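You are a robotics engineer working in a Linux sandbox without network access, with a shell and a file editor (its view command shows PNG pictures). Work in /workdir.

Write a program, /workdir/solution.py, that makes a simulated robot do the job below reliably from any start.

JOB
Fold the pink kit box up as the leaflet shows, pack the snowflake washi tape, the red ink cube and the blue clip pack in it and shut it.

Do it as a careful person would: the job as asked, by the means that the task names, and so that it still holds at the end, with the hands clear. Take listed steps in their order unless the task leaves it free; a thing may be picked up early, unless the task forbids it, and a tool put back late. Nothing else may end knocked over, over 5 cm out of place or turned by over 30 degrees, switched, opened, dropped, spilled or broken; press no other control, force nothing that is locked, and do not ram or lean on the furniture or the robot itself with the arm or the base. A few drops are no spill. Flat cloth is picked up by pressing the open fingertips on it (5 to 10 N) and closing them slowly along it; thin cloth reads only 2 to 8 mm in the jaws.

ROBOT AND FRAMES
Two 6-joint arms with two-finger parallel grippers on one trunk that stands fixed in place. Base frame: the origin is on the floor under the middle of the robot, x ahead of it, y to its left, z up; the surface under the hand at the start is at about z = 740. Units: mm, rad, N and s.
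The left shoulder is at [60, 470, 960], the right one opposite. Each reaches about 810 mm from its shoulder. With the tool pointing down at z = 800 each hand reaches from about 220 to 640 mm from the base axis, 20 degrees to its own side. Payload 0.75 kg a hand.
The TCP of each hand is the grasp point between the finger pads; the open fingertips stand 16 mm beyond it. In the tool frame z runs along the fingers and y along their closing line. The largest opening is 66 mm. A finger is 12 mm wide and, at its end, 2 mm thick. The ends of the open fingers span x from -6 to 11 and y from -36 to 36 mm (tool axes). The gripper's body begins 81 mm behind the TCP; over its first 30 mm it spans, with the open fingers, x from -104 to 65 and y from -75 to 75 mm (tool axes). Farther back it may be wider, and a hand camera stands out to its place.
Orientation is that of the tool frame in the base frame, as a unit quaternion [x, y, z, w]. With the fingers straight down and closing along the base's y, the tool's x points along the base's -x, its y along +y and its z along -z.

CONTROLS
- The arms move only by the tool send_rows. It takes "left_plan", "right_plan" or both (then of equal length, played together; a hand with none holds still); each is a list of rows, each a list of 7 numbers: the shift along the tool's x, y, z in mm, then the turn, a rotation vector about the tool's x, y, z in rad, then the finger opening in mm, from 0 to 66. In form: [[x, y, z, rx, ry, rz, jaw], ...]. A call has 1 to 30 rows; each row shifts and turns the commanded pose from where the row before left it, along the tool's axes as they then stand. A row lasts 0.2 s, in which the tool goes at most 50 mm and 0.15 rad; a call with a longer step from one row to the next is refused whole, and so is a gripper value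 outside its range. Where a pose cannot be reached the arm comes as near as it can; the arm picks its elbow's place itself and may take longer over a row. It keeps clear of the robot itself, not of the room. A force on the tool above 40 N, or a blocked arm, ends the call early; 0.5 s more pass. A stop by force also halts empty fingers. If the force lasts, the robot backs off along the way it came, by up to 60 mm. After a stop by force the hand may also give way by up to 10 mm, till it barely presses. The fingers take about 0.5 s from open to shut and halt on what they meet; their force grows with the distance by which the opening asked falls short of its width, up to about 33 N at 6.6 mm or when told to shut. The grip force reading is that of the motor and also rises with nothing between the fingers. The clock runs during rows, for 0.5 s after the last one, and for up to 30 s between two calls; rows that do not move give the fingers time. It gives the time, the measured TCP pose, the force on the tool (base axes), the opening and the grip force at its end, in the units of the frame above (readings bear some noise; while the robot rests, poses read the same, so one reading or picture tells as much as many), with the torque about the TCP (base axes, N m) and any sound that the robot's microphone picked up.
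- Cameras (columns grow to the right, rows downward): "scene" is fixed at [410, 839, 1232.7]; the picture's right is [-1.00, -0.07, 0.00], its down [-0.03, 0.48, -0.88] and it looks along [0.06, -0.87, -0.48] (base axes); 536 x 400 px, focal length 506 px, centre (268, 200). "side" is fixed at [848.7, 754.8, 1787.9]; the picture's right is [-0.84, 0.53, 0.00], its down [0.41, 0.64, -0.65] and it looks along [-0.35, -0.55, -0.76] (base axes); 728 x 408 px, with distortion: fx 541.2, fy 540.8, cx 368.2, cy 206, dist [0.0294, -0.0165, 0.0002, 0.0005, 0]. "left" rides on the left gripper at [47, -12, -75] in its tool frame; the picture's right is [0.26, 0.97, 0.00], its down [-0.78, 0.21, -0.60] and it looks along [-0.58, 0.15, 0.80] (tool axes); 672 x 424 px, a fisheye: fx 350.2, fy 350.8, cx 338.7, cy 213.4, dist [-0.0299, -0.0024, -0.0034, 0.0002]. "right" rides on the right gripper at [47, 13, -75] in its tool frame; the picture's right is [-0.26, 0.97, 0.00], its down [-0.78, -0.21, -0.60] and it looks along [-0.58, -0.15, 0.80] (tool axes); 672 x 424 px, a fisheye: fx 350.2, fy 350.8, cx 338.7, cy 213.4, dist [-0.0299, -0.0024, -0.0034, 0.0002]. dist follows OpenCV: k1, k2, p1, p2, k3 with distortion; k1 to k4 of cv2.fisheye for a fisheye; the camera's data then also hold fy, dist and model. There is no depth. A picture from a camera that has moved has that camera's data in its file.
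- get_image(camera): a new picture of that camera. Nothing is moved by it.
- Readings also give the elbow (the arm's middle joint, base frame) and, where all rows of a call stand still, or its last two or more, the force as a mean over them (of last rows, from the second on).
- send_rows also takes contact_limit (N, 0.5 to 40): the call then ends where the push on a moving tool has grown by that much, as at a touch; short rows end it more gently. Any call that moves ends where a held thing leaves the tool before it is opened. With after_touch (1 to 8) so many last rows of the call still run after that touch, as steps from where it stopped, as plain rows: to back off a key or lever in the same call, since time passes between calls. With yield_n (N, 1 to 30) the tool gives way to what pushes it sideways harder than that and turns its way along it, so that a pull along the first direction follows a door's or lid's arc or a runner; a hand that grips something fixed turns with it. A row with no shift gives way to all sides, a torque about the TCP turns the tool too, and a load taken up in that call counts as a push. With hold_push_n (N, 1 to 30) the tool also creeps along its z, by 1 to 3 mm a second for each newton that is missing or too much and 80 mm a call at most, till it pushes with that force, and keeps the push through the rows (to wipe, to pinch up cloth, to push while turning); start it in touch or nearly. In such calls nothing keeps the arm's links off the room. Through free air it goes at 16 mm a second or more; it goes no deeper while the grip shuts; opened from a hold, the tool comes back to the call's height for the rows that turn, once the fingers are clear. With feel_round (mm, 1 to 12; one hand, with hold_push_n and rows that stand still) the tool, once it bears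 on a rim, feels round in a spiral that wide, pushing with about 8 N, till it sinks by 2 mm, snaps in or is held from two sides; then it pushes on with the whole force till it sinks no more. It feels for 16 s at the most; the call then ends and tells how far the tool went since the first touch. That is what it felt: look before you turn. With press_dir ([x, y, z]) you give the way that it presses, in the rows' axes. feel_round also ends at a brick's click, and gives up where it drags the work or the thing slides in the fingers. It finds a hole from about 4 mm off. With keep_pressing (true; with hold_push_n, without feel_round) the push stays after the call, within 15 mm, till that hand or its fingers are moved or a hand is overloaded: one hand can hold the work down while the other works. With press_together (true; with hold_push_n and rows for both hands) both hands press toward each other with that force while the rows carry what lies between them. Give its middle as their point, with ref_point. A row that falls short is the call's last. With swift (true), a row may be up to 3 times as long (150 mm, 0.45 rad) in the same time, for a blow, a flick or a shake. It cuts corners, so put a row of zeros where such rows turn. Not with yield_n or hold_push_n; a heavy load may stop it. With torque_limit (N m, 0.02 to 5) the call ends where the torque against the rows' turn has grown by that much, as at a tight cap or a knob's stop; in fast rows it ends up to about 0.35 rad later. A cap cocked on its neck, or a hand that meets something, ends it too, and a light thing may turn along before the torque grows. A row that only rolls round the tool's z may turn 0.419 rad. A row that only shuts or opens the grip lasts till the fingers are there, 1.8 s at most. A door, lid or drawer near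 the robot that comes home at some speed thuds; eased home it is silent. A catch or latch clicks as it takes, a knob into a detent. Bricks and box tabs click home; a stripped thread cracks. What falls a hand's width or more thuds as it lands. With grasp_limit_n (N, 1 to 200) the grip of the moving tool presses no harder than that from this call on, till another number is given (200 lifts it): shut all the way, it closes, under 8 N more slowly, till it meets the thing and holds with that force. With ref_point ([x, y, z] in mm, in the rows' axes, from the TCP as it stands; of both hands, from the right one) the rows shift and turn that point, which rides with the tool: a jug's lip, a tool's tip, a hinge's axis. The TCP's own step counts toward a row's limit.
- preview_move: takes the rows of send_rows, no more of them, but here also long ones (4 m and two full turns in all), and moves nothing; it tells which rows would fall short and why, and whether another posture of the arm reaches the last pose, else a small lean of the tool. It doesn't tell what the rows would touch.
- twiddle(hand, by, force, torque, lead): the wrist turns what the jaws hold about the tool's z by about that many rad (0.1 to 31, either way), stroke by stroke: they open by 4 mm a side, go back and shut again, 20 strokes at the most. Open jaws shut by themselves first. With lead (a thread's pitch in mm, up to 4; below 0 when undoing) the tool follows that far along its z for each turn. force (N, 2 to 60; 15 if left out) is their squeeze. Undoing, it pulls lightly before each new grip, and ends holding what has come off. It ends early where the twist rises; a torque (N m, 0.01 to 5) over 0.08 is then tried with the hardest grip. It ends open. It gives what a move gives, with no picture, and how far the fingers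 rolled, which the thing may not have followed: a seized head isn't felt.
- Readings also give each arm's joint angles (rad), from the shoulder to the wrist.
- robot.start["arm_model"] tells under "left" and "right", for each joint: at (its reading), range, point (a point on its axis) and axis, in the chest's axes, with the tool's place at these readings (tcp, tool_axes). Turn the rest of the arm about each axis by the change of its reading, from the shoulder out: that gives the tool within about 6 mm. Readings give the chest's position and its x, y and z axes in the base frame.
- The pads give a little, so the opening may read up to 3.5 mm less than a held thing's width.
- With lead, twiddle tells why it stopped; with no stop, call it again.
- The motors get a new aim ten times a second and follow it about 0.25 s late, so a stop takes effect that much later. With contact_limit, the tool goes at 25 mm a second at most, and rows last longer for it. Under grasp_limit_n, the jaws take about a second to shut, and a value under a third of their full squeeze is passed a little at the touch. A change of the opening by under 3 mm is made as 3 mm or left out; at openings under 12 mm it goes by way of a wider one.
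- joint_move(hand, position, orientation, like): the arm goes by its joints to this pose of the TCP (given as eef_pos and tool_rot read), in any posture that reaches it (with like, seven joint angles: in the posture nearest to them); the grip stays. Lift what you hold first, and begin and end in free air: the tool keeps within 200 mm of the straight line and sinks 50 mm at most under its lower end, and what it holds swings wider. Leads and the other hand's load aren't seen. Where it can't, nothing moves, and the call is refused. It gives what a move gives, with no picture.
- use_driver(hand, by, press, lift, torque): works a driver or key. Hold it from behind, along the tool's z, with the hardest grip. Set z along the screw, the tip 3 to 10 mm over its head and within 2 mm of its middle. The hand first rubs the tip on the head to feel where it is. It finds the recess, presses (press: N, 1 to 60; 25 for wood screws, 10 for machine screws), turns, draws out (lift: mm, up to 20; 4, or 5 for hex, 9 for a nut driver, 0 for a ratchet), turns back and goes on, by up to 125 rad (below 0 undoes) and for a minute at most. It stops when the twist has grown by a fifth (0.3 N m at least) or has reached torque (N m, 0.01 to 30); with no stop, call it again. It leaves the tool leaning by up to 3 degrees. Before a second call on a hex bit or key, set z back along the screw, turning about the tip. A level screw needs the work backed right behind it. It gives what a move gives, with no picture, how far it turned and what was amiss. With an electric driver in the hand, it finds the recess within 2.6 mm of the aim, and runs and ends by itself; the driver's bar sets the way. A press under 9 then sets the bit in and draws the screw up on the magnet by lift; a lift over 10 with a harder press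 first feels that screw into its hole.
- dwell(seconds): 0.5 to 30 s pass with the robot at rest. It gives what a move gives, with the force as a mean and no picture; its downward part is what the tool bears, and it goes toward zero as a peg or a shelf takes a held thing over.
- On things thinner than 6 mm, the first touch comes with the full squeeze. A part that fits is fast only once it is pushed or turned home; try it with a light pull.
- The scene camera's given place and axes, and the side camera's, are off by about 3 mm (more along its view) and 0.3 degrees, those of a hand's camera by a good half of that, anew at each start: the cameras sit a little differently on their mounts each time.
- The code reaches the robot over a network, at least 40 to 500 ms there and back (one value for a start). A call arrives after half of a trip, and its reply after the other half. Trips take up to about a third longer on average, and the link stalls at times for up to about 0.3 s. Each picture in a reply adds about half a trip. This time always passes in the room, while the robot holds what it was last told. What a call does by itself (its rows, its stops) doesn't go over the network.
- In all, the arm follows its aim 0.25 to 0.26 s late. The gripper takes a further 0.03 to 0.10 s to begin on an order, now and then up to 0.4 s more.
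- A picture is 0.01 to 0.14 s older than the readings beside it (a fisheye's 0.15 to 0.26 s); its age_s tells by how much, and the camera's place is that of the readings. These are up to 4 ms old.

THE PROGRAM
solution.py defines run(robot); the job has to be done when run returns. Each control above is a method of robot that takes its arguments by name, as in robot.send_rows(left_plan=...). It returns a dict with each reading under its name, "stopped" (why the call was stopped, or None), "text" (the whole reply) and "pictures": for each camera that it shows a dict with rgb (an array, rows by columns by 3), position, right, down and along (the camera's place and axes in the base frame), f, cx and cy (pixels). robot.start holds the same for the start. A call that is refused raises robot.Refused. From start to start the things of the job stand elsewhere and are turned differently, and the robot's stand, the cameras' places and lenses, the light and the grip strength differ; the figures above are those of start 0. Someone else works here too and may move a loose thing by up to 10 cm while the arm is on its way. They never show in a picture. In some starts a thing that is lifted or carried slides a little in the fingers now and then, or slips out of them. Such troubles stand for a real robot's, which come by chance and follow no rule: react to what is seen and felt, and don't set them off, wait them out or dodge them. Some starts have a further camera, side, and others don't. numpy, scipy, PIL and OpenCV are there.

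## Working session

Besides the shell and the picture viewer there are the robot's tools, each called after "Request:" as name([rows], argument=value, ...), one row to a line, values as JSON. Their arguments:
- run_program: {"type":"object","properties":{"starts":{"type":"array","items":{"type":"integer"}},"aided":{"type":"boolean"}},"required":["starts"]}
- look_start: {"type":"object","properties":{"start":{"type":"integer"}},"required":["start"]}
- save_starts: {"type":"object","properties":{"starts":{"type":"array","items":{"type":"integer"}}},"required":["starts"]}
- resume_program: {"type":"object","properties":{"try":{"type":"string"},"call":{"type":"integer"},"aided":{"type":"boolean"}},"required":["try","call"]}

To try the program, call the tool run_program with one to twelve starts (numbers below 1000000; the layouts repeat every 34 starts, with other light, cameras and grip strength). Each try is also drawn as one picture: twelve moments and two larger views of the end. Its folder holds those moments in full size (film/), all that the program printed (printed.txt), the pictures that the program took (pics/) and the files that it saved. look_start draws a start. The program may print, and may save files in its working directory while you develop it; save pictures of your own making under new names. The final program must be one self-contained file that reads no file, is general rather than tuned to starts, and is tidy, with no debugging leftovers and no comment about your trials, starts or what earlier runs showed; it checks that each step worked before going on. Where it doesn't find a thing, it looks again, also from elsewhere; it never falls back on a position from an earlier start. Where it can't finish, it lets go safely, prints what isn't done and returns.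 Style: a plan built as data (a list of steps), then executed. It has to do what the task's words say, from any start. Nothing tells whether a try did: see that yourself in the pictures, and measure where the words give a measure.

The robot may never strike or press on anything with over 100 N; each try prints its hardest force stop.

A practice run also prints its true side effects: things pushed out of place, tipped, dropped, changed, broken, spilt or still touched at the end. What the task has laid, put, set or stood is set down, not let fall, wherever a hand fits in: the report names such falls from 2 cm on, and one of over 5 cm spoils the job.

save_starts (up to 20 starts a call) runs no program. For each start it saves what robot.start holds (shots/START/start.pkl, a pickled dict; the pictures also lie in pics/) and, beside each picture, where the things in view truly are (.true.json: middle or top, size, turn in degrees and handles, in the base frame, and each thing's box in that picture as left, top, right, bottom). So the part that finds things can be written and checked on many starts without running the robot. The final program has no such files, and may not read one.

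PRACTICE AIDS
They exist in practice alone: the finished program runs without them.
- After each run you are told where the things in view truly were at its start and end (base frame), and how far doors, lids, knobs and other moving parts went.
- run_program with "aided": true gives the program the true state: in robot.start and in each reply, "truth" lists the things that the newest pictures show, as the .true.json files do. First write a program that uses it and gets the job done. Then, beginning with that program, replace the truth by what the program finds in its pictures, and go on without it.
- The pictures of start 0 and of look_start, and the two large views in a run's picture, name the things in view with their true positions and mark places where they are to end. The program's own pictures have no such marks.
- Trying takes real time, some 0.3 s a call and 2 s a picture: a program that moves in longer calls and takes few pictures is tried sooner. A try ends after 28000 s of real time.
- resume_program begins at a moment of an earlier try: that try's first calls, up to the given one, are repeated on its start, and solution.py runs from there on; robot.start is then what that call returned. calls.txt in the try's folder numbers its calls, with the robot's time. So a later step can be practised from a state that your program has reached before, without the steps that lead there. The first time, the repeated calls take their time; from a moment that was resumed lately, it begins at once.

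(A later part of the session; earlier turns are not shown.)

```bash
cd /workdir; cat src/a_kin.py src/b_box.py
```

```text
"""Folds the pink kit box as its leaflet shows, packs the three goods and shuts the lid."""

from dataclasses import dataclass, field, replace

import cv2
import numpy as np
from scipy.spatial.transform import Rotation

UP = np.array([0.0, 0.0, 1.0])
TABLE = 740.0


def unit(v):
    v = np.asarray(v, float)
    return v / (np.linalg.norm(v, axis=-1, keepdims=True) + 1e-12)


def turn(v):
    return Rotation.from_rotvec(v).as_matrix()


def rotvec(R):
    return Rotation.from_matrix(R).as_rotvec()


def ry(a):
    c, s = np.cos(a), np.sin(a)
    return np.array([[c, 0, s], [0, 1, 0], [-s, 0, c]])


def rz(a):
    c, s = np.cos(a), np.sin(a)
    return np.array([[c, -s, 0], [s, c, 0], [0, 0, 1]])


def wrap(a):
    return (a + np.pi) % (2 * np.pi) - np.pi


def sin(degrees):
    return np.sin(np.radians(degrees))


def cos(degrees):
    return np.cos(np.radians(degrees))


# ---------------------------------------------------------------- The arms' geometry

HANDS = ("left", "right")
UPPER_ARM, UPPER_BEND, FOREARM, HAND = 305.8, 0.1962, 300.0, 199.8
SHOULDER = {"left": np.array([60.0, 470.0, 960.0]), "right": np.array([60.0, -470.0, 960.0])}
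MIRROR = {"left": -1.0, "right": 1.0}
JOINT_LOW = np.array([-2.9, -1.7, 0.36, -2.9, 0.2, -2.9])
JOINT_HIGH = np.array([2.9, 1.19, 3.0, 2.9, 2.14, 2.9])
TIPS = np.array([4.5, 0.0, 16.0])
WIDE = 66.0


def forward(hand, q):
    """The place of the point between the fingertips, and the tool's axes."""
    m = MIRROR[hand]
    base = rz(m * q[0])
    elbow = SHOULDER[hand] + base @ ry(q[1] + UPPER_BEND)[:, 2] * UPPER_ARM
    fore = base @ ry(q[1] + q[2])
    R = fore @ rz(m * q[3]) @ ry(q[4]) @ rz(m * q[5])
    return elbow + fore[:, 2] * FOREARM + R @ (TIPS + UP * HAND), R


def inverse(hand, p, R):
    """The joint angles for a pose of the fingertips; beyond reach the arm is left stretched."""
    m = MIRROR[hand]
    w = p - R @ (TIPS + UP * HAND) - SHOULDER[hand]
    azimuth = np.arctan2(w[1], w[0])
    c = min(1.0, (w @ w - UPPER_ARM ** 2 - FOREARM ** 2) / (2 * UPPER_ARM * FOREARM))
    bend = np.arccos(c)
    lift = np.arctan2(np.hypot(w[0], w[1]), w[2]) - np.arctan2(FOREARM * np.sin(bend), UPPER_ARM + FOREARM * c)
    M = (rz(azimuth) @ ry(lift + bend)).T @ R
    return np.array([m * azimuth, lift - UPPER_BEND, bend + UPPER_BEND, m * np.arctan2(M[1, 2], M[0, 2]),
                     np.arccos(np.clip(M[2, 2], -1, 1)), m * np.arctan2(M[2, 1], -M[2, 0])])


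def jacobian(hand, q, point):
    """For each joint's turn, the shift of a point that rides with the tool, and the tool's turn."""
    m = MIRROR[hand]
    base = rz(m * q[0])
    elbow = SHOULDER[hand] + base @ ry(q[1] + UPPER_BEND)[:, 2] * UPPER_ARM
    fore = base @ ry(q[1] + q[2])
    wrist = elbow + fore[:, 2] * FOREARM
    rolled = fore @ rz(m * q[3])
    axes = np.array([m * UP, base[:, 1], base[:, 1], m * fore[:, 2], rolled[:, 1], m * (rolled @ ry(q[4]))[:, 2]])
    pivots = np.array([SHOULDER[hand]] * 2 + [elbow] + [wrist] * 3)
    return np.vstack([np.cross(axes, point - pivots).T, axes.T])


def tool_axes(pointing, closing):
    z = unit(pointing)
    y = unit(closing - z * (z @ closing))
    return np.column_stack([np.cross(y, z), y, z])
# ---------------------------------------------------------------- The box

CARD = 3.0


def mirrored(points):
    return [(-x, y) for x, y in points]


def symmetric(half):
    return half + mirrored(half)[::-1]


def both_sides(name, parent, hinge, outward, outline):
    own = lambda side, text: text if text in ("base", "lid") else f"{side} {text}"
    return {own("right", name): (own("right", parent), hinge, outward, outline),
            own("left", name): (own("left", parent), mirrored([hinge])[0], mirrored([outward])[0],
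                                mirrored(outline)[::-1])}


# The flat blank, x to the box's right and y toward its lid: parent, a point of the crease, the way from the
# crease out over the panel, and the outline, counter-clockwise.
PANELS = {
    "base": (None, (0, 0), (0, 1), symmetric([(77, -67), (77, 67)])),
    **both_sides("side", "base", (76.5, 0), (1, 0), [(76.5, -64.4), (123.8, -64.4), (123.8, 64.4), (76.5, 64.4)]),
    **both_sides("front ear", "side", (100, -63.2), (0, -1),
                 [(79.7, -123.2), (111.6, -123.2), (122, -101), (122, -63.2), (79.7, -63.2)]),
    **both_sides("back ear", "side", (100, 63.2), (0, 1),
                 [(79.8, 63.2), (122, 63.2), (122, 97.5), (111.2, 118.1), (79.8, 118.1)]),
    "front wall": ("base", (0, -66.5), (0, -1), symmetric([(77, -114.8), (77, -66.5)])),
    "wall top": ("front wall", (0, -113.6), (0, -1), symmetric([(73.8, -121), (73.8, -113.6)])),
    "inner wall": ("wall top", (0, -120.3), (0, -1), symmetric([(71, -164.8), (73.8, -120.3)])),
    "back wall": ("base", (0, 66.5), (0, 1), symmetric([(77, 66.5), (77, 114.9)])),
    "lid": ("back wall", (0, 113.4), (0, 1), symmetric([(73.4, 113.4), (73.4, 237.7)])),
    **both_sides("lid wing", "lid", (72, 175), (1, 0),
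                 [(72, 119.7), (85, 123.4), (96, 134.5), (105, 148.5), (111.7, 162), (111.7, 215), (72, 231)]),
    "lid flap": ("lid", (0, 236.2), (0, 1), symmetric([(68, 236.2), (56, 276)])),
}
HINGES = [name for name in PANELS if name != "base"]


def lineage(name):
    return [] if name == "base" else lineage(PANELS[name][0]) + [name]


def outline_samples(spacing=4.0):
    """Points round each panel's outline: its number, place, outward normal and whether it is a cut edge."""
    rows = []
    for i, (name, (_, hinge, outward, outline)) in enumerate(PANELS.items()):
        creases = [(h, o) for n, (parent, h, o, _) in PANELS.items() if parent == name or (n == name and parent)]
        for a, b in zip(np.array(outline), np.roll(outline, -1, 0)):
            count = max(1, int(np.linalg.norm(b - a) / spacing))
            along = unit(b - a)
            for p in a + (b - a) * (np.arange(count)[:, None] + 0.5) / count:
                cut = all(abs((p - h) @ o) > 1.6 or abs(along @ o) > 0.1 for h, o in creases)
                tab = name == "inner wall" and p[1] < -164 and 22 < abs(p[0]) < 62
                if not tab:
                    rows.append([i, *p, along[1], -along[0], cut])
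    rows = np.array(rows, float)
    flat = np.zeros((len(rows), 1))
    return rows[:, 0].astype(int), np.c_[rows[:, 1:3], flat], np.c_[rows[:, 3:5], flat], rows[:, 5] > 0


EDGE_PANEL, EDGE_POINT, EDGE_NORMAL, EDGE_CUT = outline_samples()
MOVED_BY = np.array([[hinge in lineage(name) for hinge in HINGES] for name in PANELS])


def panel_frames(place, angles):
    """For each panel, the turn and shift that take the flat blank's middle plane to the base frame."""
    frames = {"base": (rz(place[2]), np.array([place[0], place[1], TABLE + CARD / 2]))}
    for name in HINGES:
        parent, hinge, outward, _ = PANELS[name]
        R, t = frames[parent]
        fold = turn(np.array([outward[1], -outward[0], 0.0]) * np.radians(angles[name]))
        h = np.array([*hinge, 0.0])
        frames[name] = (R @ fold, t + R @ (h - fold @ h))
    return frames


def card_hits(frames, eye, rays):
    """How far each ray goes till it meets each panel's face; infinite where it misses."""
    reach = np.full((len(PANELS), len(rays)), np.inf)
    for i, (name, (R, t)) in enumerate(frames.items()):
        o, d = (eye - t) @ R, rays @ R
        far = (np.sign(o[2]) * CARD / 2 - o[2]) / np.where(abs(d[:, 2]) < 1e-9, 1e-9, d[:, 2])
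        p = o[:2] + d[:, :2] * far[:, None]
        a = np.array(PANELS[name][3], float)
        e = np.roll(a, -1, 0) - a
        inside = (e[:, 0] * (p[:, 1:] - a[:, 1]) - e[:, 1] * (p[:, :1] - a[:, 0]) >= 0).all(1)
        reach[i] = np.where(inside & (far > 0), far, np.inf)
    return reach


def visible_edges(frames, eye):
    """The outline points that should show as an edge of pink: their numbers, places and outward normals."""
    R = np.array([f[0] for f in frames.values()])[EDGE_PANEL]
    t = np.array([f[1] for f in frames.values()])[EDGE_PANEL]
    p = np.einsum("nij,nj->ni", R, EDGE_POINT) + t
    out = np.einsum("nij,nj->ni", R, EDGE_NORMAL)
    view = unit(eye - p)
    facing = (R[:, :, 2] * view).sum(1)
    p += R[:, :, 2] * np.sign(facing)[:, None] * CARD / 2
    distance = np.linalg.norm(p - eye, axis=1)
    across = unit(out - view * (out * view).sum(1)[:, None])
    seen = card_hits(frames, eye, unit(p - out * 0.5 - eye)).min(0) > distance - 2.5
    beyond = card_hits(frames, eye, unit(p + across * 3.5 - eye)).min(0)
    dark_rim = EDGE_CUT & ((out * view).sum(1) > 0.5) & (beyond > distance + 4)
    keep = seen & (abs(facing) > 0.12) & (np.isinf(beyond) | dark_rim)
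    return np.flatnonzero(keep), p[keep], np.cross(R[:, :, 2], out)[keep], across[keep]
```

```bash
cd /workdir; cat src/c_see.py
```

```text
# ---------------------------------------------------------------- Pictures

class View:
    """One picture with its camera, whose place and axes can be corrected."""

    def __init__(self, camera, picture):
        self.camera, self.data = camera, picture
        self.rgb = np.asarray(picture["rgb"], np.uint8)
        axes = np.column_stack([picture[k] for k in ("right", "down", "along")])
        self.given = np.array(picture["position"], float), Rotation.from_matrix(axes).as_matrix()
        self.eye, self.axes = self.given
        self.focal = np.array([picture["f"], picture.get("fy", picture["f"])], float)
        self.centre = np.array([picture["cx"], picture["cy"]], float)
        self.smooth = cv2.GaussianBlur(self.rgb.astype(np.float32), (0, 0), 0.7)
        r, g, b = self.smooth.transpose(2, 0, 1)
        self.pink = r + 0.7 * b - 1.7 * g
        self.bright = np.maximum(r, g)
        hue = self.pink / (r + 25)
        neutral = np.median(np.r_[hue[(hue < 0.1) & (g > 110)], 0.0])
        self.hue = hue - np.clip(neutral + 0.1, 0.06, 0.17)
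        dark = (self.bright < 75) & (self.hue < 0.12) | (self.bright < 45)
        dark = cv2.morphologyEx(dark.astype(np.uint8), cv2.MORPH_OPEN, np.ones((7, 7), np.uint8))
        self.hidden = cv2.dilate(dark, np.ones((7, 7), np.uint8)).astype(np.float32)
        self.card = ((self.hue > 0) & (g > 0.4 * r) & (r > 0.9 * b)).astype(np.float32)

    def project(self, points):
        c = (np.asarray(points, float) - self.eye) @ self.axes
        k = self.data.get("dist")
        if self.data.get("model") == "fisheye":
            r = np.hypot(c[..., 0], c[..., 1]) + 1e-9
            a = np.arctan2(r, c[..., 2])
            bent = a * np.polyval([*k[::-1], 1], np.minimum(a * a, 1.7))
            return c[..., :2] * (bent / r)[..., None] * self.focal + self.centre
        xy = c[..., :2] / np.maximum(c[..., 2:], 1.0)
        if k is not None:
            x, y = np.clip(xy[..., 0], -1, 1), np.clip(xy[..., 1], -1, 1)
            r2 = x * x + y * y
            xy = xy * np.polyval([k[4], k[1], k[0], 1], r2)[..., None] + np.stack(
                [2 * k[2] * x * y + k[3] * (r2 + 2 * x * x), k[2] * (r2 + 2 * y * y) + 2 * k[3] * x * y], -1)
        return xy * self.focal + self.centre

    def sample(self, layer, pixels, outside=0.0):
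        pixels = np.clip(pixels, -1e4, 1e4).astype(np.float32)
        return cv2.remap(layer, pixels[..., 0], pixels[..., 1], cv2.INTER_LINEAR, borderValue=outside)

    def cross_lines(self, points, along, across, span):
        """Lines of pixels across edges, and how far each edge moves on its line as its point moves."""
        uv = self.project(points)
        tangent = unit(self.project(points + along) - uv)
        normal = np.c_[tangent[:, 1], -tangent[:, 0]]
        normal *= np.sign((normal * (self.project(points + across) - uv)).sum(1))[:, None]
        gradient = np.stack([((self.project(points + 0.1 * e) - uv) * normal).sum(1) * 10 for e in np.eye(3)], 1)
        return uv[:, None] + normal[:, None] * np.arange(-span - 2, span + 3)[:, None], gradient

    def card_edges(self, frames, span):
        """Finds the card's edges near where they are expected: the outline points' numbers and places, the
        misses in pixels, their gradients, and how many points were in plain view."""
        index, points, along, across = visible_edges(frames, self.eye)
        if not len(index):
            return index, points, np.zeros(0), points, 0
        lines, gradient = self.cross_lines(points, along, across, span)
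        pink, clear = self.sample(self.pink, lines), self.sample(self.hidden, lines, 1.0) == 0
        usable = clear[:, 2:-2] & (self.sample(self.hue, lines)[:, :-4] > 0)
        miss, strength = steepest_drop(pink, usable / (np.maximum(pink[:, 1:-3], 0) + 25))
        found = strength > 0.17
        return index[found], points[found], miss[found], gradient[found], int(clear[:, span + 2].sum())

    def silhouette(self, frames):
        mask = np.zeros(self.card.shape, np.uint8)
        for i, (R, t) in enumerate(frames.values()):
            outline = self.project(EDGE_POINT[EDGE_PANEL == i] @ R.T + t)
            cv2.fillPoly(mask, [np.clip(outline, -4000, 4000).round().astype(np.int32)], 1)
        return mask

    def agreement(self, frames):
        """Pink pixels that the box would cover, less the others that it would cover."""
        return float((self.silhouette(frames) * (1 - self.hidden) * (2 * self.card - 1)).sum())


def steepest_drop(profiles, weight):
    """Where each profile drops most, preferring its middle: pixels from the middle, and the weighted drop."""
    drop = profiles[:, :-2] - profiles[:, 2:]
    span = drop.shape[1] // 2 - 1
    steps = np.arange(-span, span + 1)
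    score = drop[:, 1:-1] * weight * np.exp(-0.5 * (steps / span) ** 2)
    rows, best = np.arange(len(score)), score.argmax(1)
    a, b, c = (drop[rows, best + i] for i in range(3))
    return steps[best] + np.clip(0.5 * (a - c) / np.minimum(a - 2 * b + c, -1e-6), -1, 1), score[rows, best]


def table_grid(step):
    x, y = np.meshgrid(np.arange(60, 860, step), np.arange(-560, 760, step), indexing="ij")
    return np.stack([x, y, np.full(x.shape, TABLE + CARD)], -1)


def search_box(views, angles, near):
    """The place on the whole table where the box, folded to these angles, best covers the pink in the views."""
    step, half = 4, 75
    grid = table_grid(step)
    maps = []
    for view in views:
        pixels = view.project(grid)
        seen = (1 - view.sample(view.hidden, pixels, 1.0)) * (2 * view.sample(view.card, pixels) - 1)
        maps.append(np.pad(seen, half))
    best = (-np.inf, None)
    for yaw in np.radians(np.arange(-180, 180, 5)):
        frames, score = panel_frames((*near, yaw), angles), 0
        for view, seen in zip(views, maps):
            shadow = np.zeros((2 * half + 1,) * 2, np.float32)
            for name, (R, t) in frames.items():
                rays = np.insert(np.array(PANELS[name][3], float), 2, 0, 1) @ R.T + t - view.eye
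                cast = view.eye + rays * ((TABLE + CARD - view.eye[2]) / np.minimum(rays[:, 2:], -20))
                cv2.fillPoly(shadow, [((cast[:, :2] - near) / step + half).round()[:, ::-1].astype(np.int32)], 1)
            score = score + cv2.matchTemplate(seen, shadow, cv2.TM_CCORR)
        i, j = np.unravel_index(score.argmax(), score.shape)
        best = max(best, (score[i, j] * step ** 2, (*grid[i, j, :2], yaw)))
    return best


# ---------------------------------------------------------------- What is known of the box and the arms

OFFSETS = {"left": slice(0, 6), "right": slice(12, 18)}
MOUNT = {"left": slice(6, 12), "right": slice(18, 24)}
PLACE, FOLDS, JITTER = slice(24, 27), slice(27, 41), slice(41, 47)
ARM_DOUBT = np.r_[np.radians([2.5, 1, 1, 4, 1.5, 4]), [2.0] * 3, np.radians([0.2] * 3)]
FINGER_EDGES = [((0.5, 16.0), (8.0, 16.0), (0, 1)), ((-1.1, 14.5), (-4.5, -4.0), (-1, 0))]


class Belief:
    """A Kalman filter over the joints' offsets, the hand cameras' mounts, the box's place and its folds."""

    def __init__(self, mounts):
        self.mounts = mounts
        self.x = np.zeros(FOLDS.stop)
        self.P = np.diag(np.r_[ARM_DOUBT, ARM_DOUBT, 10, 10, 0.1, [0.3] * len(HINGES)] ** 2)

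    @property
    def place(self):
        return self.x[PLACE].copy()

    @property
    def angles(self):
        return dict(zip(HINGES, self.x[FOLDS]))

    def frames(self, x=None):
        x = self.x if x is None else x
        return panel_frames(x[PLACE], dict(zip(HINGES, x[FOLDS])))

    def reset(self, i, value, doubt):
        self.x[i] = value
        self.P[i, :] = self.P[:, i] = 0
        self.P[i, i] = doubt ** 2

    def expect_place(self, place, doubt):
        for i, (value, sd) in enumerate(zip(place, (doubt, doubt, doubt / 120))):
            self.reset(PLACE.start + i, value, sd)

    def expect_fold(self, name, angle, doubt):
        self.reset(FOLDS.start + HINGES.index(name), angle, doubt)

    def aim(self, view, x=None):
        """Corrects the view's camera, and gives its shift and turn for each element of the state."""
        x = np.r_[self.x, np.zeros(6)] if x is None else x
        twist = np.zeros((6, len(x)))
        twist[:, JITTER] = np.eye(6)
        eye, axes = view.given
        if view.camera in HANDS:
            hand = view.camera
            shift, held = self.mounts[hand]
            R = axes @ held.T
            q = inverse(hand, eye - R @ shift, R) + x[OFFSETS[hand]]
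            p, R = forward(hand, q)
            eye, axes = p + R @ (shift + x[MOUNT[hand]][:3]), R @ turn(x[MOUNT[hand]][3:]) @ held
            twist[:, OFFSETS[hand]] = jacobian(hand, q, eye)
            twist[:, MOUNT[hand]] = np.kron(np.eye(2), R)
        view.eye, view.axes = eye + x[JITTER][:3], turn(x[JITTER][3:]) @ axes
        return twist

    def measure_mount(self, view, opening):
        """Corrects a hand camera's mount by where its picture shows the fingers."""
        hand = view.camera
        ends = [(np.array([a[0], s * opening / 2, a[1]]), np.array([b[0], s * opening / 2, b[1]]), [n[0], 0, n[1]])
                for a, b, n in FINGER_EDGES for s in (-1, 1)]
        points = np.concatenate([np.linspace(a, b, 8) for a, b, _ in ends]) - TIPS
        along = np.repeat([unit(b - a) for a, b, _ in ends], 8, 0)
        across = np.repeat([n for _, _, n in ends], 8, 0)
        shift, view.axes = self.mounts[hand]
        prior, error = np.eye(3) / 4, np.zeros(3)
        for span in (22, 14, 8, 4, 4):
            view.eye = shift + error
            lines, gradient = view.cross_lines(points, along, across, span)
            bright = view.sample(view.bright, lines)
            miss, strength = steepest_drop(-bright, bright[:, :-4] < 100)
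            weight = (strength > 12) / (1 + (4 * miss / span) ** 2) / 8
            information = gradient.T @ (gradient * weight[:, None]) + prior
            error += np.linalg.solve(information, -gradient.T @ (weight * miss) - prior @ error)
        seen = ((strength > 12) & (abs(miss) < 1.5)).reshape(4, 8).mean(1).min() > 0.6
        if seen:
            for i in range(3):
                self.reset(MOUNT[hand].start + i, error[i], 0.5)
        return seen

    def fit(self, view, start, spans):
        """Fits the state to the card's edges in a view: the state, its information, and how many of the
        points in plain view lie on an edge, of how many."""
        jitter = (0.8, 0.15) if view.camera in HANDS else (4.0, 0.35)
        prior = np.zeros((JITTER.stop,) * 2)
        prior[:FOLDS.stop, :FOLDS.stop] = np.linalg.inv(self.P)
        prior[JITTER, JITTER] = np.diag(np.repeat([jitter[0], np.radians(jitter[1])], 3) ** -2.0)
        mean, x = np.r_[self.x, np.zeros(6)], np.r_[start, np.zeros(6)]
        for span in spans:
            twist, frames = self.aim(view, x), self.frames(x)
            index, points, miss, gradient, clear = view.card_edges(frames, span)
            J = -np.c_[gradient, np.cross(points - view.eye, gradient)] @ twist
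            J[:, PLACE] = np.c_[gradient[:, :2], np.cross(points - frames["base"][1], gradient)[:, 2]]
            for k, name in enumerate(HINGES):
                (R, t), (_, hinge, outward, _) = frames[name], PANELS[name]
                motion = np.cross(R @ [outward[1], -outward[0], 0], points - R @ [*hinge, 0] - t)
                J[:, FOLDS.start + k] = np.radians((motion * gradient).sum(1)) * MOVED_BY[EDGE_PANEL[index], k]
            scale, change = max(0.8, span / 4), np.zeros(len(x))
            for _ in range(4):
                weight = 0.15 / (scale ** 2 + (miss - J @ change) ** 2)
                information = prior + J.T @ (J * weight[:, None])
                change = np.linalg.solve(information, J.T @ (weight * miss) + prior @ (mean - x))
            x = x + change
        return x, information, int((abs(miss) < 1.5).sum()), clear

    def update(self, view, guesses=({},)):
        """Takes in a view, starting from the best of some guesses at folds; tells whether the box fitted."""
        if view.camera in HANDS:
            drift = np.arange(len(self.x))[OFFSETS[view.camera]]
            self.P[drift, drift] += np.radians([0.06, 0.04, 0.04, 0.1, 0.1, 0.1]) ** 2
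        before, fits = (self.x.copy(), self.P.copy()), []
        for guess in guesses:
            self.x, self.P = before[0].copy(), before[1].copy()
            for name, angle in guess.items():
                self.expect_fold(name, angle, 12.0)
            x, information, good, clear = self.fit(view, self.x, (48, 40, 32, 24, 18, 12, 8, 5, 4, 3))
            self.aim(view, x)
            fits.append((view.agreement(self.frames(x)) + 60 * (2 * good - clear), x, information, good, clear))
        _, x, information, good, clear = max(fits, key=lambda fit: fit[0])
        self.quality = good, clear
        if good < max(25, 0.6 * clear):
            self.x, self.P = before
            self.aim(view)
            return False
        self.x, self.P = x[:FOLDS.stop], np.linalg.inv(information)[:FOLDS.stop, :FOLDS.stop]
        self.aim(view, x)
        return True
```

```bash
cd /workdir; cat src/d_move.py src/e_room.py
```

```text
# ---------------------------------------------------------------- Moving the arms

ROW_TIME = 0.2
STIFFNESS = np.array([72.0, 315, 270, 48, 120, 24])
LAG = np.array([[0, 25, 25, 150, 150, 0], [5, 13, 9, 3, 3, 5], [0] * 6]).T / 1000
LAG_DOUBT = np.array([[0, 20, 25, 100, 100, 0], [2, 4, 4, 2, 2, 3], [1] * 6]).T / 1000


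class Trouble(Exception):
    """A step did not go as planned."""


@dataclass
class Way:
    """A pose of the point between the fingertips, the opening asked, and a push that the hand makes at a point."""
    p: np.ndarray
    R: np.ndarray
    jaw: float = WIDE
    push: np.ndarray = field(default_factory=lambda: np.zeros(3))
    lever: np.ndarray = field(default_factory=lambda: np.zeros(3))

    def moved(self, shift, **changes):
        return replace(self, **{"p": self.p + shift, "push": np.zeros(3), **changes})

    def toward(self, other, share):
        mix = lambda a, b: a + (b - a) * share
        return Way(mix(self.p, other.p), self.R @ turn(rotvec(self.R.T @ other.R) * share), mix(self.jaw, other.jaw),
                   mix(self.push, other.push), mix(self.lever, other.lever))


def strain(hand, ways):
    """How far a run of poses goes beyond the joints' comfortable ranges (below 0 if it stays within them)."""
    q = np.array([inverse(hand, way.p, way.R) for way in ways])
    jumps = abs(np.diff(q, axis=0)).max(initial=0) - 2.5
    return max((JOINT_LOW - q).max(), (q - JOINT_HIGH).max(), jumps)


def swing(hand, start, end, ease):
    """Ways one row apart along a straight line of the joints, if asked easing off at its end."""
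    a, b = inverse(hand, start.p, start.R), inverse(hand, end.p, end.R)
    poses = [forward(hand, q) for q in np.linspace(a, b, 13)]
    n = int(np.ceil(12 * max(max(np.linalg.norm(p1 - p0) / 40, np.linalg.norm(rotvec(R0.T @ R1)) / 0.135)
                             for (p0, R0), (p1, R1) in zip(poses, poses[1:])) - 0.01))
    shares = np.r_[np.arange(1, n), n - 0.4, n - 0.1, n] / n if ease and n else np.arange(1, n + 1) / n
    return [Way(*forward(hand, a + (b - a) * share), end.jaw) for share in shares] or [end] * ease


class Arm:
    """Turns poses into rows, allowing for the joints' offsets, sag, friction and give."""

    def __init__(self, hand, belief, reply):
        self.hand, self.belief = hand, belief
        self.lag = LAG.copy()
        self.lag_doubt = np.array([np.diag(d ** 2) for d in LAG_DOUBT])
        self.sense = np.zeros(6)
        self.read(reply)
        self.start_from_reading()

    def read(self, reply):
        self.q = np.delete(reply[f"{self.hand}_joint angles"], 2)
        self.force = np.array(reply[f"{self.hand}_wrist_force"])
        self.opening = reply[f"{self.hand}_opening"]
        self.tcp = np.array(reply[f"{self.hand}_eef_pos"]), Rotation.from_quat(reply[f"{self.hand}_tool_rot"]).as_matrix()

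    def start_from_reading(self):
        self.command, self.q_aim, self.q_command = self.tcp, self.q.copy(), self.q.copy()
        self.aim = Way(*self.pose, float(np.clip(self.opening, 0, WIDE)))

    @property
    def offsets(self):
        return self.belief.x[OFFSETS[self.hand]]

    @property
    def pose(self):
        return forward(self.hand, self.q + self.offsets)

    def lag_terms(self):
        p, R = forward(self.hand, self.q_aim)
        return np.c_[jacobian(self.hand, self.q_aim, p - 166 * R[:, 2])[2] / 1000, self.sense, np.ones(6)]

    def give(self, way, q):
        return jacobian(self.hand, q, way.p + way.lever)[:3].T @ way.push / 1000 / STIFFNESS

    def rows_to(self, way):
        q = inverse(self.hand, way.p, way.R)
        give = self.give(way, q)
        change = q - self.offsets - self.q_aim + 0.3 * (give - self.give(self.aim, q))
        self.sense = np.clip(self.sense + change / 0.002, -1, 1)
        self.aim, self.q_aim = way, q - self.offsets
        self.q_command = self.q_aim + (self.lag * self.lag_terms()).sum(1) + give
        p, R = forward(self.hand, self.q_command)
        (p0, R0), self.command = self.command, (p - R @ TIPS, R)
        shift, spin = self.command[0] - p0, rotvec(R0.T @ R)
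        n = int(max(np.linalg.norm(shift) / 48, np.linalg.norm(spin) / 0.147)) + 1
        jaw = float(np.clip(way.jaw, 0, WIDE))
        return [[*((R0 @ turn(spin * i / n)).T @ shift / n).tolist(), *(spin / n).tolist(), jaw] for i in range(n)]

    def landing(self, way):
        """Ways that bring the hand onto a surface with every joint moving the way that it will have to push."""
        q = inverse(self.hand, way.p, way.R)
        give = self.give(way, q)
        back = give * 4 / np.linalg.norm(jacobian(self.hand, q, way.p)[:3] @ give)
        return [Way(*forward(self.hand, q - back * k), way.jaw) for k in (1, 0.5, 0)] + [way]

    def line(self, ways, speed):
        """Ways one row apart along straight lines through the given ones."""
        steps, last = [], self.aim
        for way in ways:
            n = 1 + int(max(np.linalg.norm(way.p - last.p) / (speed * ROW_TIME),
                            np.linalg.norm(rotvec(last.R.T @ way.R)) / min(0.13, speed * ROW_TIME / 110),
                            np.linalg.norm(way.push - last.push) / 4.5, abs(way.jaw - last.jaw) / 23))
            steps += [last.toward(way, (i + 1) / n) for i in range(n)]
            last = way
        return steps

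    def learn(self):
        """Learns from how far the joints have come to rest off their command in free air."""
        expected = self.q + (self.lag * self.lag_terms()).sum(1)
        if abs(self.q_command - expected).max() > 0.04:
            print('   re-anchor', (self.q_command - expected) * 1000)
            p, R = forward(self.hand, expected)
            self.command, self.q_command = (p - R @ TIPS, R), expected
            return
        for j, terms in enumerate(self.lag_terms()):
            if abs(self.sense[j]) > 0.9:
                P = self.lag_doubt[j] + np.diag([0, 0, 0.0015 ** 2])
                gain = P @ terms / (terms @ P @ terms + 0.0008 ** 2)
                self.lag[j] += gain * np.clip(self.q_command[j] - self.q[j] - terms @ self.lag[j], -0.02, 0.02)
                self.lag_doubt[j] = P - np.outer(gain, terms @ P)


class Body:
    """The robot: both arms, and what their cameras have shown."""

    def __init__(self, robot):
        self.robot, start = robot, robot.start
        mounts = {}
        for hand in HANDS:
            eye, axes = View(hand, start["pictures"][hand]).given
            R = Rotation.from_quat(start[f"{hand}_tool_rot"]).as_matrix()
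            mounts[hand] = R.T @ (eye - start[f"{hand}_eef_pos"]) - TIPS, R.T @ axes
        self.belief = Belief(mounts)
        self.arms = {hand: Arm(hand, self.belief, start) for hand in HANDS}
        self.fixed_cameras = [camera for camera in start["pictures"] if camera not in HANDS]
        self.mount_known = {hand: self.belief.measure_mount(View(hand, start["pictures"][hand]), arm.opening)
                            for hand, arm in self.arms.items()}
        self.heard = ""

    def take(self, reply):
        self.heard += reply["text"]
        for arm in self.arms.values():
            arm.read(reply)

    def play(self, steps, free=False, **options):
        """Sends one or both hands through ways that are one row apart."""
        plans = {hand: [row for way in ways for row in self.arms[hand].rows_to(way)] for hand, ways in steps.items()}
        length = max(map(len, plans.values()))
        for rows in plans.values():
            rows += [[0.0] * 6 + rows[-1][6:]] * (length - len(rows))
        for i in range(0, length, 30):
            reply = self.robot.send_rows(**{f"{hand}_plan": rows[i:i + 30] for hand, rows in plans.items()}, **options)
            self.take(reply)
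            if reply["stopped"]:
                for hand in plans:
                    self.arms[hand].start_from_reading()
                raise Trouble(f"the move was stopped: {reply['stopped']}")
        for hand in plans if free else ():
            self.arms[hand].learn()

    def move(self, hand, *ways, speed=120, **options):
        self.play({hand: self.arms[hand].line(ways, speed)}, **options)

    def jump(self, hand, way):
        """Goes by the robot's own joint move, which also makes the commanded pose known."""
        arm = self.arms[hand]
        q = inverse(hand, way.p, way.R) - arm.offsets
        p, R = forward(hand, q)
        self.take(self.robot.joint_move(hand=hand, position=(p - R @ TIPS).tolist(), like=np.insert(q, 2, 0).tolist(),
                                        orientation=Rotation.from_matrix(R).as_quat().tolist()))
        arm.command, arm.q_aim, arm.q_command = (p - R @ TIPS, R), q, q
        arm.aim, arm.sense = replace(way, jaw=arm.aim.jaw), np.zeros(6)

    def wait(self, seconds):
        self.take(self.robot.dwell(seconds=seconds))

    def picture(self, camera):
        view = View(camera, self.robot.get_image(camera=camera)["pictures"][camera])
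        if camera in HANDS and not self.mount_known[camera] and self.arms[camera].opening > 55:
            self.mount_known[camera] = self.belief.measure_mount(view, self.arms[camera].opening)
        self.belief.aim(view)
        return view

    def look(self, camera, guesses=({},)):
        return self.belief.update(self.picture(camera), guesses)
# ---------------------------------------------------------------- Keeping clear

DOWN = tool_axes(-UP, np.array([0.0, 1.0, 0.0]))
PARKED = {"left": Way(np.array([300.0, 400.0, 990.0]), DOWN), "right": Way(np.array([300.0, -400.0, 990.0]), DOWN)}
OTHER = {"left": "right", "right": "left"}
STAND_EDGE, STAND_TOP, FREE_DEPTH = 188.0, 838.0, 600.0

# The gripper's rail, wrist and camera brackets: from and to along x, half their width, from and to behind the tips.
HAND_BLOCKS = np.array([(-30, 18, 75, 97, 121), (-40, 32, 36, 97, 250), (-108, -30, 22, 91, 156), (20, 55, 22, 80, 105)])
BLOCK_POINTS = np.array([(x, y, -d) for low, high, half, near, far in HAND_BLOCKS
                         for x in np.linspace(low, high, 3) for y in np.linspace(-half, half, 2 + half // 15)
                         for d in np.linspace(near, far, 2 + (far - near) // 40)])
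FINGER_POINTS = np.array([(x, y, -d) for d in (0, 15, 30, 48, 75) for y in (0, min(27, 1.5 + 0.51 * d))
                          for x in (max(-33, -5 - 0.54 * d), min(24, 5 + 0.37 * d))])


def hand_points(way):
    finger = FINGER_POINTS + [0, way.jaw / 2, 0]
    return np.vstack([BLOCK_POINTS, finger, finger * [1, -1, 1]]) @ way.R.T + way.p


def hand_distance(way, points):
    """How near the gripper comes to some points; below 0 if one lies inside it."""
    x, y, z = ((points - way.p) @ way.R).T
    depth, y = -z, abs(y)
    back = y - way.jaw / 2
    parts = [[z, -back, 0.89 * (back - 1.5 - 0.51 * depth), back - 27, depth - 100,
              0.94 * (x - 5 - 0.37 * depth), 0.88 * (-x - 5 - 0.54 * depth), x - 24, -x - 33]]
    parts += [[low - x, x - high, y - half, near - depth, depth - far] for low, high, half, near, far in HAND_BLOCKS]
    return min(np.max(part, 0).min(initial=99) for part in parts)


def raised_card(frames, but=None):
    """Outline points of the panels that stand off the table, leaving out one panel and all that hangs on it."""
    points = np.concatenate([EDGE_POINT[EDGE_PANEL == i] @ R.T + t for i, (name, (R, t)) in enumerate(frames.items())
                             if but not in lineage(name)])
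    return points[points[:, 2] > TABLE + 12]


def room(hand, ways, card, others=()):
    """The least room, in mm to spare, that a hand has along some poses: to the joints' limits, the table, the
    robot's stand, points of card and the other hand in some poses."""
    spare = min(30.0, -100 * strain(hand, ways))
    theirs = np.concatenate([hand_points(way) for way in others] or [np.zeros((0, 3))])
    for way in ways if spare > 0 else ():
        points = hand_points(way)
        x, z = points[:, 0], points[:, 2]
        spare = min(spare, z[:len(BLOCK_POINTS)].min() - TABLE - 12, np.maximum(x - STAND_EDGE, z - STAND_TOP).min() - 4,
                    FREE_DEPTH - x.max(), 2 * hand_distance(way, card) - 6, hand_distance(way, theirs) - 12)
    return spare - 100 * (strain(hand, ways) > 0)


def leaning(azimuth, lean, roll):
    """The tool pointing down, leant toward a side and turned about itself; all in degrees."""
    return turn(np.radians(lean) * np.array([-sin(azimuth), cos(azimuth), 0])) @ rz(np.radians(roll)) @ DOWN


def attitudes(leans, step=30):
    return [(lean, leaning(azimuth, lean, roll)) for lean in leans for azimuth in range(0, 360 if lean else 1, step)
            for roll in range(0, 360, step)]


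def touching(point, R, push):
    """Shut fingertips that press on a level surface."""
    return Way(point + UP * (5 * abs(R[2, 0]) + 1.5 * abs(R[2, 1])), R, 0.0, np.asarray(push, float))
```

```bash
cd /workdir; cat src/f_skills.py; cat harness.py; cat x3.py; cat x4.py; cat build.sh
```

```text
# ---------------------------------------------------------------- Ways about a crease

class Crease:
    """Places and hand poses about a crease. Angles count from the flat panel, as the fold's do."""

    def __init__(self, frames, name, along=0.0, flip=1, pitch=78.0, gap=60.0):
        parent, hinge, outward, _ = PANELS[name]
        R, t = frames[parent]
        self.out, self.up, self.flip, self.pitch, self.gap = R @ [*outward, 0], R[:, 2], flip, pitch, gap
        self.origin = t + R @ [*hinge, 0] + np.cross(self.out, self.up) * along

    def ray(self, angle):
        return self.out * cos(angle) + self.up * sin(angle)

    def point(self, radius, angle, outside=CARD / 2):
        return self.origin + radius * self.ray(angle) + outside * self.ray(angle - 90)

    def finger(self, point, push=np.zeros(3), pitch=None, gap=None):
        """The open hand astride the crease, with its outer fingertip at a point and its fingers at a pitch."""
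        pitch, gap = self.pitch if pitch is None else pitch, self.gap if gap is None else gap
        lever = gap / 2 * self.ray(pitch - 90)
        return Way(point - lever, tool_axes(-self.ray(pitch), self.flip * self.ray(pitch - 90)), gap, push, lever)

    def beside(self, length):
        return self.finger(self.point(length + 8, 0), -2 * UP)

    def against(self, length, force):
        return [self.finger(self.point(length, 0), -2 * UP - share * force * self.out) for share in (0.2, 1)]

    def lifting(self, length, force, last):
        """The fingertip pushes on the edge of a flat panel and takes it up by friction."""
        angles = np.arange(0, last, np.degrees(2.2 / length))
        return [self.finger(self.point(length, a), 150 / length * self.ray(a + 90) - force * self.ray(a)) for a in angles]

    def sweeping(self, length, force, last):
        """The finger carries the edge of a raised panel up on its pad, then pushes the panel over with its tip."""
        ways, grip = [], 13.0
        for a in np.r_[np.arange(np.degrees(6 / length), last - 3, np.degrees(5 / length)), last]:
            depth = np.interp(a, (35, 70), (6, grip))
            point = self.point(length, a) - depth * self.ray(max(a, self.pitch))
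            ways.append(self.finger(point, 150 / length * self.ray(a + 90) - np.interp(a, (35, 60), (force, 0)) * self.ray(a)))
        return ways


# ---------------------------------------------------------------- Skills

class Worker(Body):
    """What the hands can do with the box."""

    def at(self, x, y, z):
        return np.array([*self.belief.place[:2], TABLE]) + self.along(x, y, z)

    def along(self, x, y, z):
        return rz(self.belief.place[2]) @ [x, y, z]

    def card(self, but=None):
        return raised_card(self.belief.frames(), but)

    def go(self, hand, way):
        """Takes a hand through free air, by a detour if the straight way has no room."""
        arm, card, others = self.arms[hand], self.card(), [self.arms[OTHER[hand]].aim]
        start, parked = arm.aim, replace(PARKED[hand], jaw=way.jaw)
        lifted = lambda w, z: w.moved(UP * max(0.0, TABLE + z - w.p[2]))
        routes = [[way]] + [[lifted(start, z), lifted(way, z), way] for z in (90, 160, 240)]
        routes += [[lifted(start, z), parked, lifted(way, z), way] for z in (90, 160, 240)]
        best = (-np.inf, [])
        for route in routes:
            steps = [step for a, b in zip([start] + route, route) for step in swing(hand, a, b, b is way)]
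            inner = [step for step in steps if min(np.linalg.norm(step.p - w.p) for w in (start, way)) > 15] or steps
            low = min(step.p[2] for step in steps) - min(start.p[2], way.p[2], TABLE + 45) + 5
            best = max(best, (min(room(hand, inner, card, others), low, 3), steps), key=lambda pair: pair[0])
            if best[0] >= 3:
                break
        if best[0] < 0: print('   go: tight', best[0])
        self.play({hand: best[1]}, free=True)

    def touch_down(self, hand, way):
        steps = self.arms[hand].landing(way)
        self.go(hand, steps[0].moved(25 * UP))
        self.move(hand, steps[0], speed=60, free=True)
        self.move(hand, *steps[1:], speed=20)

    def rise(self, hand, height=60):
        way = self.arms[hand].aim
        self.move(hand, way.moved(0), way.moved(8 * UP), way.moved(height * UP))

    def together(self, hand, *ways, speed=120, **options):
        """Moves a hand while the other, which holds the card down, bears against most of its push."""
        steps, hold = self.arms[hand].line(ways, speed), self.arms[OTHER[hand]].aim
        bearing = [replace(hold, push=hold.push * UP - 0.65 * step.push * [1, 1, 0]) for step in steps]
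        self.play({hand: steps, OTHER[hand]: bearing}, **options)

    def best_hold(self, hand, spots, force, card, others):
        """The place and attitude in which a hand can hold the card down with most room, and that room."""
        ways = [(touching(spot, R, -force * UP), lean) for spot in spots for lean, R in attitudes((0, 15, 30, 42))]
        return max(((room(hand, [way], card, others) - lean / 20, way) for way, lean in ways), key=lambda pair: pair[0])

    def view_from(self, hand, target, attitude):
        return Way(target + attitude @ [70.0, 0, -140], attitude)

    def calibrate(self, hand, target):
        """Looks at the box in three attitudes that differ, which shows the offsets of the arm's joints."""
        toward = np.degrees(np.arctan2(*(SHOULDER[hand] - target)[1::-1]))
        for side, lean, roll in ((0, 10, 0), (70, 25, 70), (-70, 25, -70)):
            ways = [self.view_from(hand, target, leaning(toward + side * k, lean + more, toward + 180 + roll * j))
                    for more in (0, 15) for k in (1, 0.5) for j in (1, 0.5)]
            ways = [way for way in ways if room(hand, [way], self.card(), [self.arms[OTHER[hand]].aim]) > 3]
            if ways:
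                self.go(hand, ways[0])
                self.look(hand)

    def plan_fold(self, name, length, last, along, reaches, frames):
        """The room, the working hand, its attitude at the crease, and the other hand's hold."""
        def ways(attitude):
            crease = Crease(frames, name, *attitude)
            return [crease.beside(length), crease.beside(length).moved(90 * UP)] + crease.sweeping(length, 0, last)[::-4]
        card, plans = raised_card(frames, name), []
        options = [(hand, (along, flip, pitch, gap)) for hand in HANDS for flip in (1, -1)
                   for pitch, gap in ((78, 60), (75, 34), (65, 34))]
        for spare, hand, attitude in sorted((room(hand, ways(a), card), hand, a) for hand, a in options)[:-5:-1]:
            if spare > 0:
                spots = [Crease(frames, name, along).point(reach, 180) for reach in reaches]
                rest, hold = self.best_hold(OTHER[hand], spots, 25, card, ways(attitude))
                plans.append((min(spare, rest), hand, attitude, hold))
        return max(plans, key=lambda plan: plan[0], default=(-99, None, None, None))

    def fold_up(self, name, length, last, seconds, along, reaches):
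        """Lifts a flat panel by its edge, folds it over to an angle and holds it there for a while."""
        spare, hand, attitude, hold = self.plan_fold(name, length, last, along, reaches, self.belief.frames())
        print('   plan', round(spare), hand, attitude, hold.R[:, 2])
        holder, arm = OTHER[hand], self.arms[hand]
        self.go(holder, PARKED[holder])
        self.go(hand, Crease(self.belief.frames(), name, *attitude).beside(length).moved(90 * UP))
        self.touch_down(holder, hold)
        self.look(hand)
        crease = Crease(self.belief.frames(), name, *attitude)
        self.touch_down(hand, crease.beside(length))
        self.together(hand, *crease.against(length, 10), speed=20)
        crease.origin += crease.out * np.clip((arm.pose[0] - arm.aim.p) @ crease.out, -6, 6)
        self.together(hand, *crease.lifting(length, 10, 36))
        self.together(hand, arm.aim.moved(12 * crease.out), crease.beside(length).moved(6 * UP), crease.beside(length), speed=50)
        self.together(hand, *crease.against(length - 1, 7), speed=20)
        sweep = crease.sweeping(length, 7, last)
        self.together(hand, *sweep)
        self.wait(seconds)
        back = [way.moved(0) for way in sweep[::-3] if (way.p - crease.origin) @ crease.out < -crease.gap / 2 + 12]
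        self.together(hand, *back, back[-1].moved(12 * crease.out + 10 * UP), back[-1].moved(12 * crease.out + 80 * UP))
        self.rise(holder)

# ================= dev harness
import pickle,os
np.set_printoptions(precision=1,suppress=True,linewidth=200)
def _short(n): return 'flap' if n=='lid flap' else 'lid' if n=='lid' else ''.join(w[0] for w in n.split())
LAST={}
class Spy:
    def __init__(s,robot,n=0): s.r=robot;s.start=robot.start;s.Refused=robot.Refused;s.n=n;s.T={};s.t=0;s.note(robot.start)
    def note(s,r):
        s.t=r.get('t',s.t);s.last=r
        for t in r.get('truth',[]): s.T[t['name'].replace('pink kit box ','')]=t
    def __getattr__(s,name):
        f=getattr(s.r,name)
        def g(**k):
            s.n+=1;r=f(**k);s.note(r)
            extra=[l for l in r['text'].split('\n') if not l.startswith(('left_','right_','t:','chest','truth'))and l.strip()]
            if name!='get_image' and (r['stopped'] or any(w in ' '.join(extra) for w in('short','sound','click','commanded','heard'))): print('   !',s.n,' | '.join(extra)[:330])
            return r
        return g
def show(body,tag,hand=None):
    s=body.robot;b=s.T.get('pink kit box');B=body.belief;o=f"{s.n} {tag}"
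    if b: o+=f" {b['centre'][0]:.0f},{b['centre'][1]:.0f},{b['yaw']:.0f} "+(f"z{b['centre'][2]-741:.0f} t{b['tilt']} " if b['centre'][2]>742.5 else '')+' '.join(f"{_short(n)}={t['now']:.0f}" for n,t in s.T.items() if 'now' in t and abs(t['now']-LAST.get(n,0))>0.9)
    LAST.update({n:t['now'] for n,t in s.T.items() if 'now' in t and abs(t['now']-LAST.get(n,0))>0.9})
    if hand:
        a=body.arms[hand];R=rz(B.place[2]);f=lambda v:','.join(f'{x:.0f}' for x in v);o+=f" |@{f(R.T@(a.pose[0]-[*B.place[:2],740]))} e {f(R.T@(a.pose[0]-a.aim.p))} F {f(R.T@a.force)} o{a.opening}"
    print(o)
def overlay(v,frames,span=4):
    im=v.rgb.copy();i,p,_,_=visible_edges(frames,v.eye)
    for u in v.project(p):
        if abs(u).max()<2000: cv2.circle(im,tuple((u*8).astype(int)),7,(0,0,255),-1,cv2.LINE_AA,3)
    i,p,m,g,n=v.card_edges(frames,span)
    for u,mm in zip(v.project(p),m): cv2.circle(im,tuple((u*8).astype(int)),8,(0,200,0) if abs(mm)<1.5 else (255,120,0),-1,cv2.LINE_AA,3)
    return im
_update=Belief.update;SPY=[None]
def _upd(B,view,guesses=({},)):
    pre=(B.x.copy(),B.P.copy());ok=_update(B,view,guesses);s=SPY[0];n=s.n
    pickle.dump(dict(camera=view.camera,pic=view.data,x=pre[0],P=pre[1],mounts=B.mounts,guesses=guesses,T=dict(s.T)),open(f'look_{n:03d}.pkl','wb'))
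    cv2.imwrite(f'ov_{n:03d}_{view.camera}.jpg',overlay(view,B.frames())[...,::-1])
    bad=' '.join(f"{_short(k)}={a:.0f}"+(f"/{s.T[k]['now']:.0f}" if k in s.T else '') for k,a in B.angles.items() if (abs(a-s.T[k]['now'])>3.5 if k in s.T else abs(a)>3))
    print(f"   look {n} {view.camera} {'ok' if ok else 'FAIL'} {B.quality} {B.place*[1,1,57.3]} {bad}");return ok
Belief.update=_upd
def save(body,tag,extra=None):
    A={h:{k:(vars(v) if k=='aim' else v) for k,v in vars(a).items() if k!='belief'} for h,a in body.arms.items()}
    rest={k:v for k,v in vars(body).items() if k not in('robot','belief','arms')}
    pickle.dump(dict(B=vars(body.belief),A=A,rest=rest,n=body.robot.n,T=body.robot.T,extra=extra),open(f'ck_{tag}.pkl','wb'));print(f'== {tag} call {body.robot.n} t {body.robot.t:.0f}')
def begin(robot,cls,ck=None):
    if not ck:
        SPY[0]=Spy(robot);return cls(SPY[0])
    d=pickle.load(open(ck,'rb'));b=cls.__new__(cls);vars(b).update(d['rest']);SPY[0]=b.robot=Spy(robot,d['n']);b.robot.T={**d['T'],**b.robot.T}
    b.belief=Belief.__new__(Belief);vars(b.belief).update(d['B']);b.arms={}
    for h,v in d['A'].items():
        a=b.arms[h]=Arm.__new__(Arm);vars(a).update(v);a.aim=Way(**v['aim']);a.belief=b.belief
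    return b

_take=Body.take;JL=[]
def _tk(b,reply):
    _take(b,reply)
    for h,a in b.arms.items(): JL.append((b.robot.n,h,a.q_command.copy(),a.q.copy(),a.sense.copy(),a.force.copy(),reply[h+'_wrist_torque'],a.aim.push.copy(),a.lag.copy()))
    pickle.dump(JL,open('joints.pkl','wb'))
Body.take=_tk
def rot(b,h):
    a=b.arms[h];print('      grip',b.robot.last[h+'_finger_force'],'rot',rz(b.belief.place[2]).T@np.degrees(rotvec(a.pose[1]@a.aim.R.T)))

import sys as _sys
_play=Body.play;AUTO=[True]
def _pl(b,steps,free=False,**o):
    f=_sys._getframe(1)
    while f.f_code.co_name in('move','play','_pl','together','rise'): f=f.f_back
    try: _play(b,steps,free,**o)
    finally:
        if AUTO[0] and not free: show(b,f"{f.f_code.co_name[:9]}:{f.f_lineno} {list(steps)[0][0]}",list(steps)[0])
Body.play=_pl
def run(robot):
    b=begin(robot,Worker);B=b.belief;L=b.arms['left']
    B.expect_place(search_box([View(c,robot.start['pictures'][c]) for c in b.fixed_cameras],B.angles,np.array([400,180.]))[1],8)
    for h in('right','left'): b.jump(h,PARKED[h])
    b.calibrate('right',b.at(0,-50,0));b.go('right',PARKED['right'])
    b.calibrate('left',b.at(0,0,0))
    print(np.degrees(L.offsets),np.degrees(b.arms['right'].offsets))
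    save(b,'cal')
    # drag test
    w=touching(b.at(0,0,3),leaning(0,0,-50),-12*UP)
    b.touch_down('left',w);show(b,'down','left')
    for d in ((0,-15,0),(0,-30,0),(-15,-30,0)):
        b.move('left',replace(w,p=w.p+d),speed=30);show(b,'drag','left')
    b.rise('left');b.move('left',L.aim.moved(40*UP,jaw=66));B.expect_place(B.place+[-10,-25,0],12);b.look('left')
    # rotation by two fingertips on the base, then on a side
    for spot in((0,0,3),(-100,0,3),(0,-90,3)):
        r0=np.degrees(B.place[2])+(90 if spot[1] else 0)
        r0=min((r0,r0+180,r0-180),key=lambda r:abs(r+50))
        w=Way(b.at(*spot),leaning(0,0,r0),66,-15*UP)
        b.touch_down('left',w);show(b,'down','left')
        b.move('left',replace(w,R=rz(.26)@w.R),speed=20);show(b,'turn','left');rot(b,'left');print(b.robot.last['left_wrist_torque'])
        b.rise('left',100);B.expect_place(B.place,12);b.look('left')
    save(b,'drag')
_tog=Worker.together;CNT=[0]
def tog(b,hand,*ways,**o):
    CNT[0]+=1
    if CNT[0]!=5: return _tog(b,hand,*ways,**o)
    for i in range(0,8):
        _tog(b,hand,ways[i]);show(b,'  holder','right');b.picture('left')
    raise SystemExit
Worker.together=tog
def run(robot):
    b=begin(robot,Worker,'/workdir/runs/023_start29/ck_a.pkl');B=b.belief
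    try: b.fold_up('left side',47.3,138,8,0,(90,110,125))
    except SystemExit: pass
#!/bin/bash
cd /workdir; python - "$@" <<'P'
import sys,glob
parts=[open(f).read().rstrip()+'\n' for f in sorted(glob.glob('src/*.py'))]
s='\n\n'.join(parts)+''.join('\n'+open(f).read() for f in sys.argv[1:])
open('solution.py','w').write(s);compile(s,'solution.py','exec');print(len(s.split('\n')),'lines')
P
```

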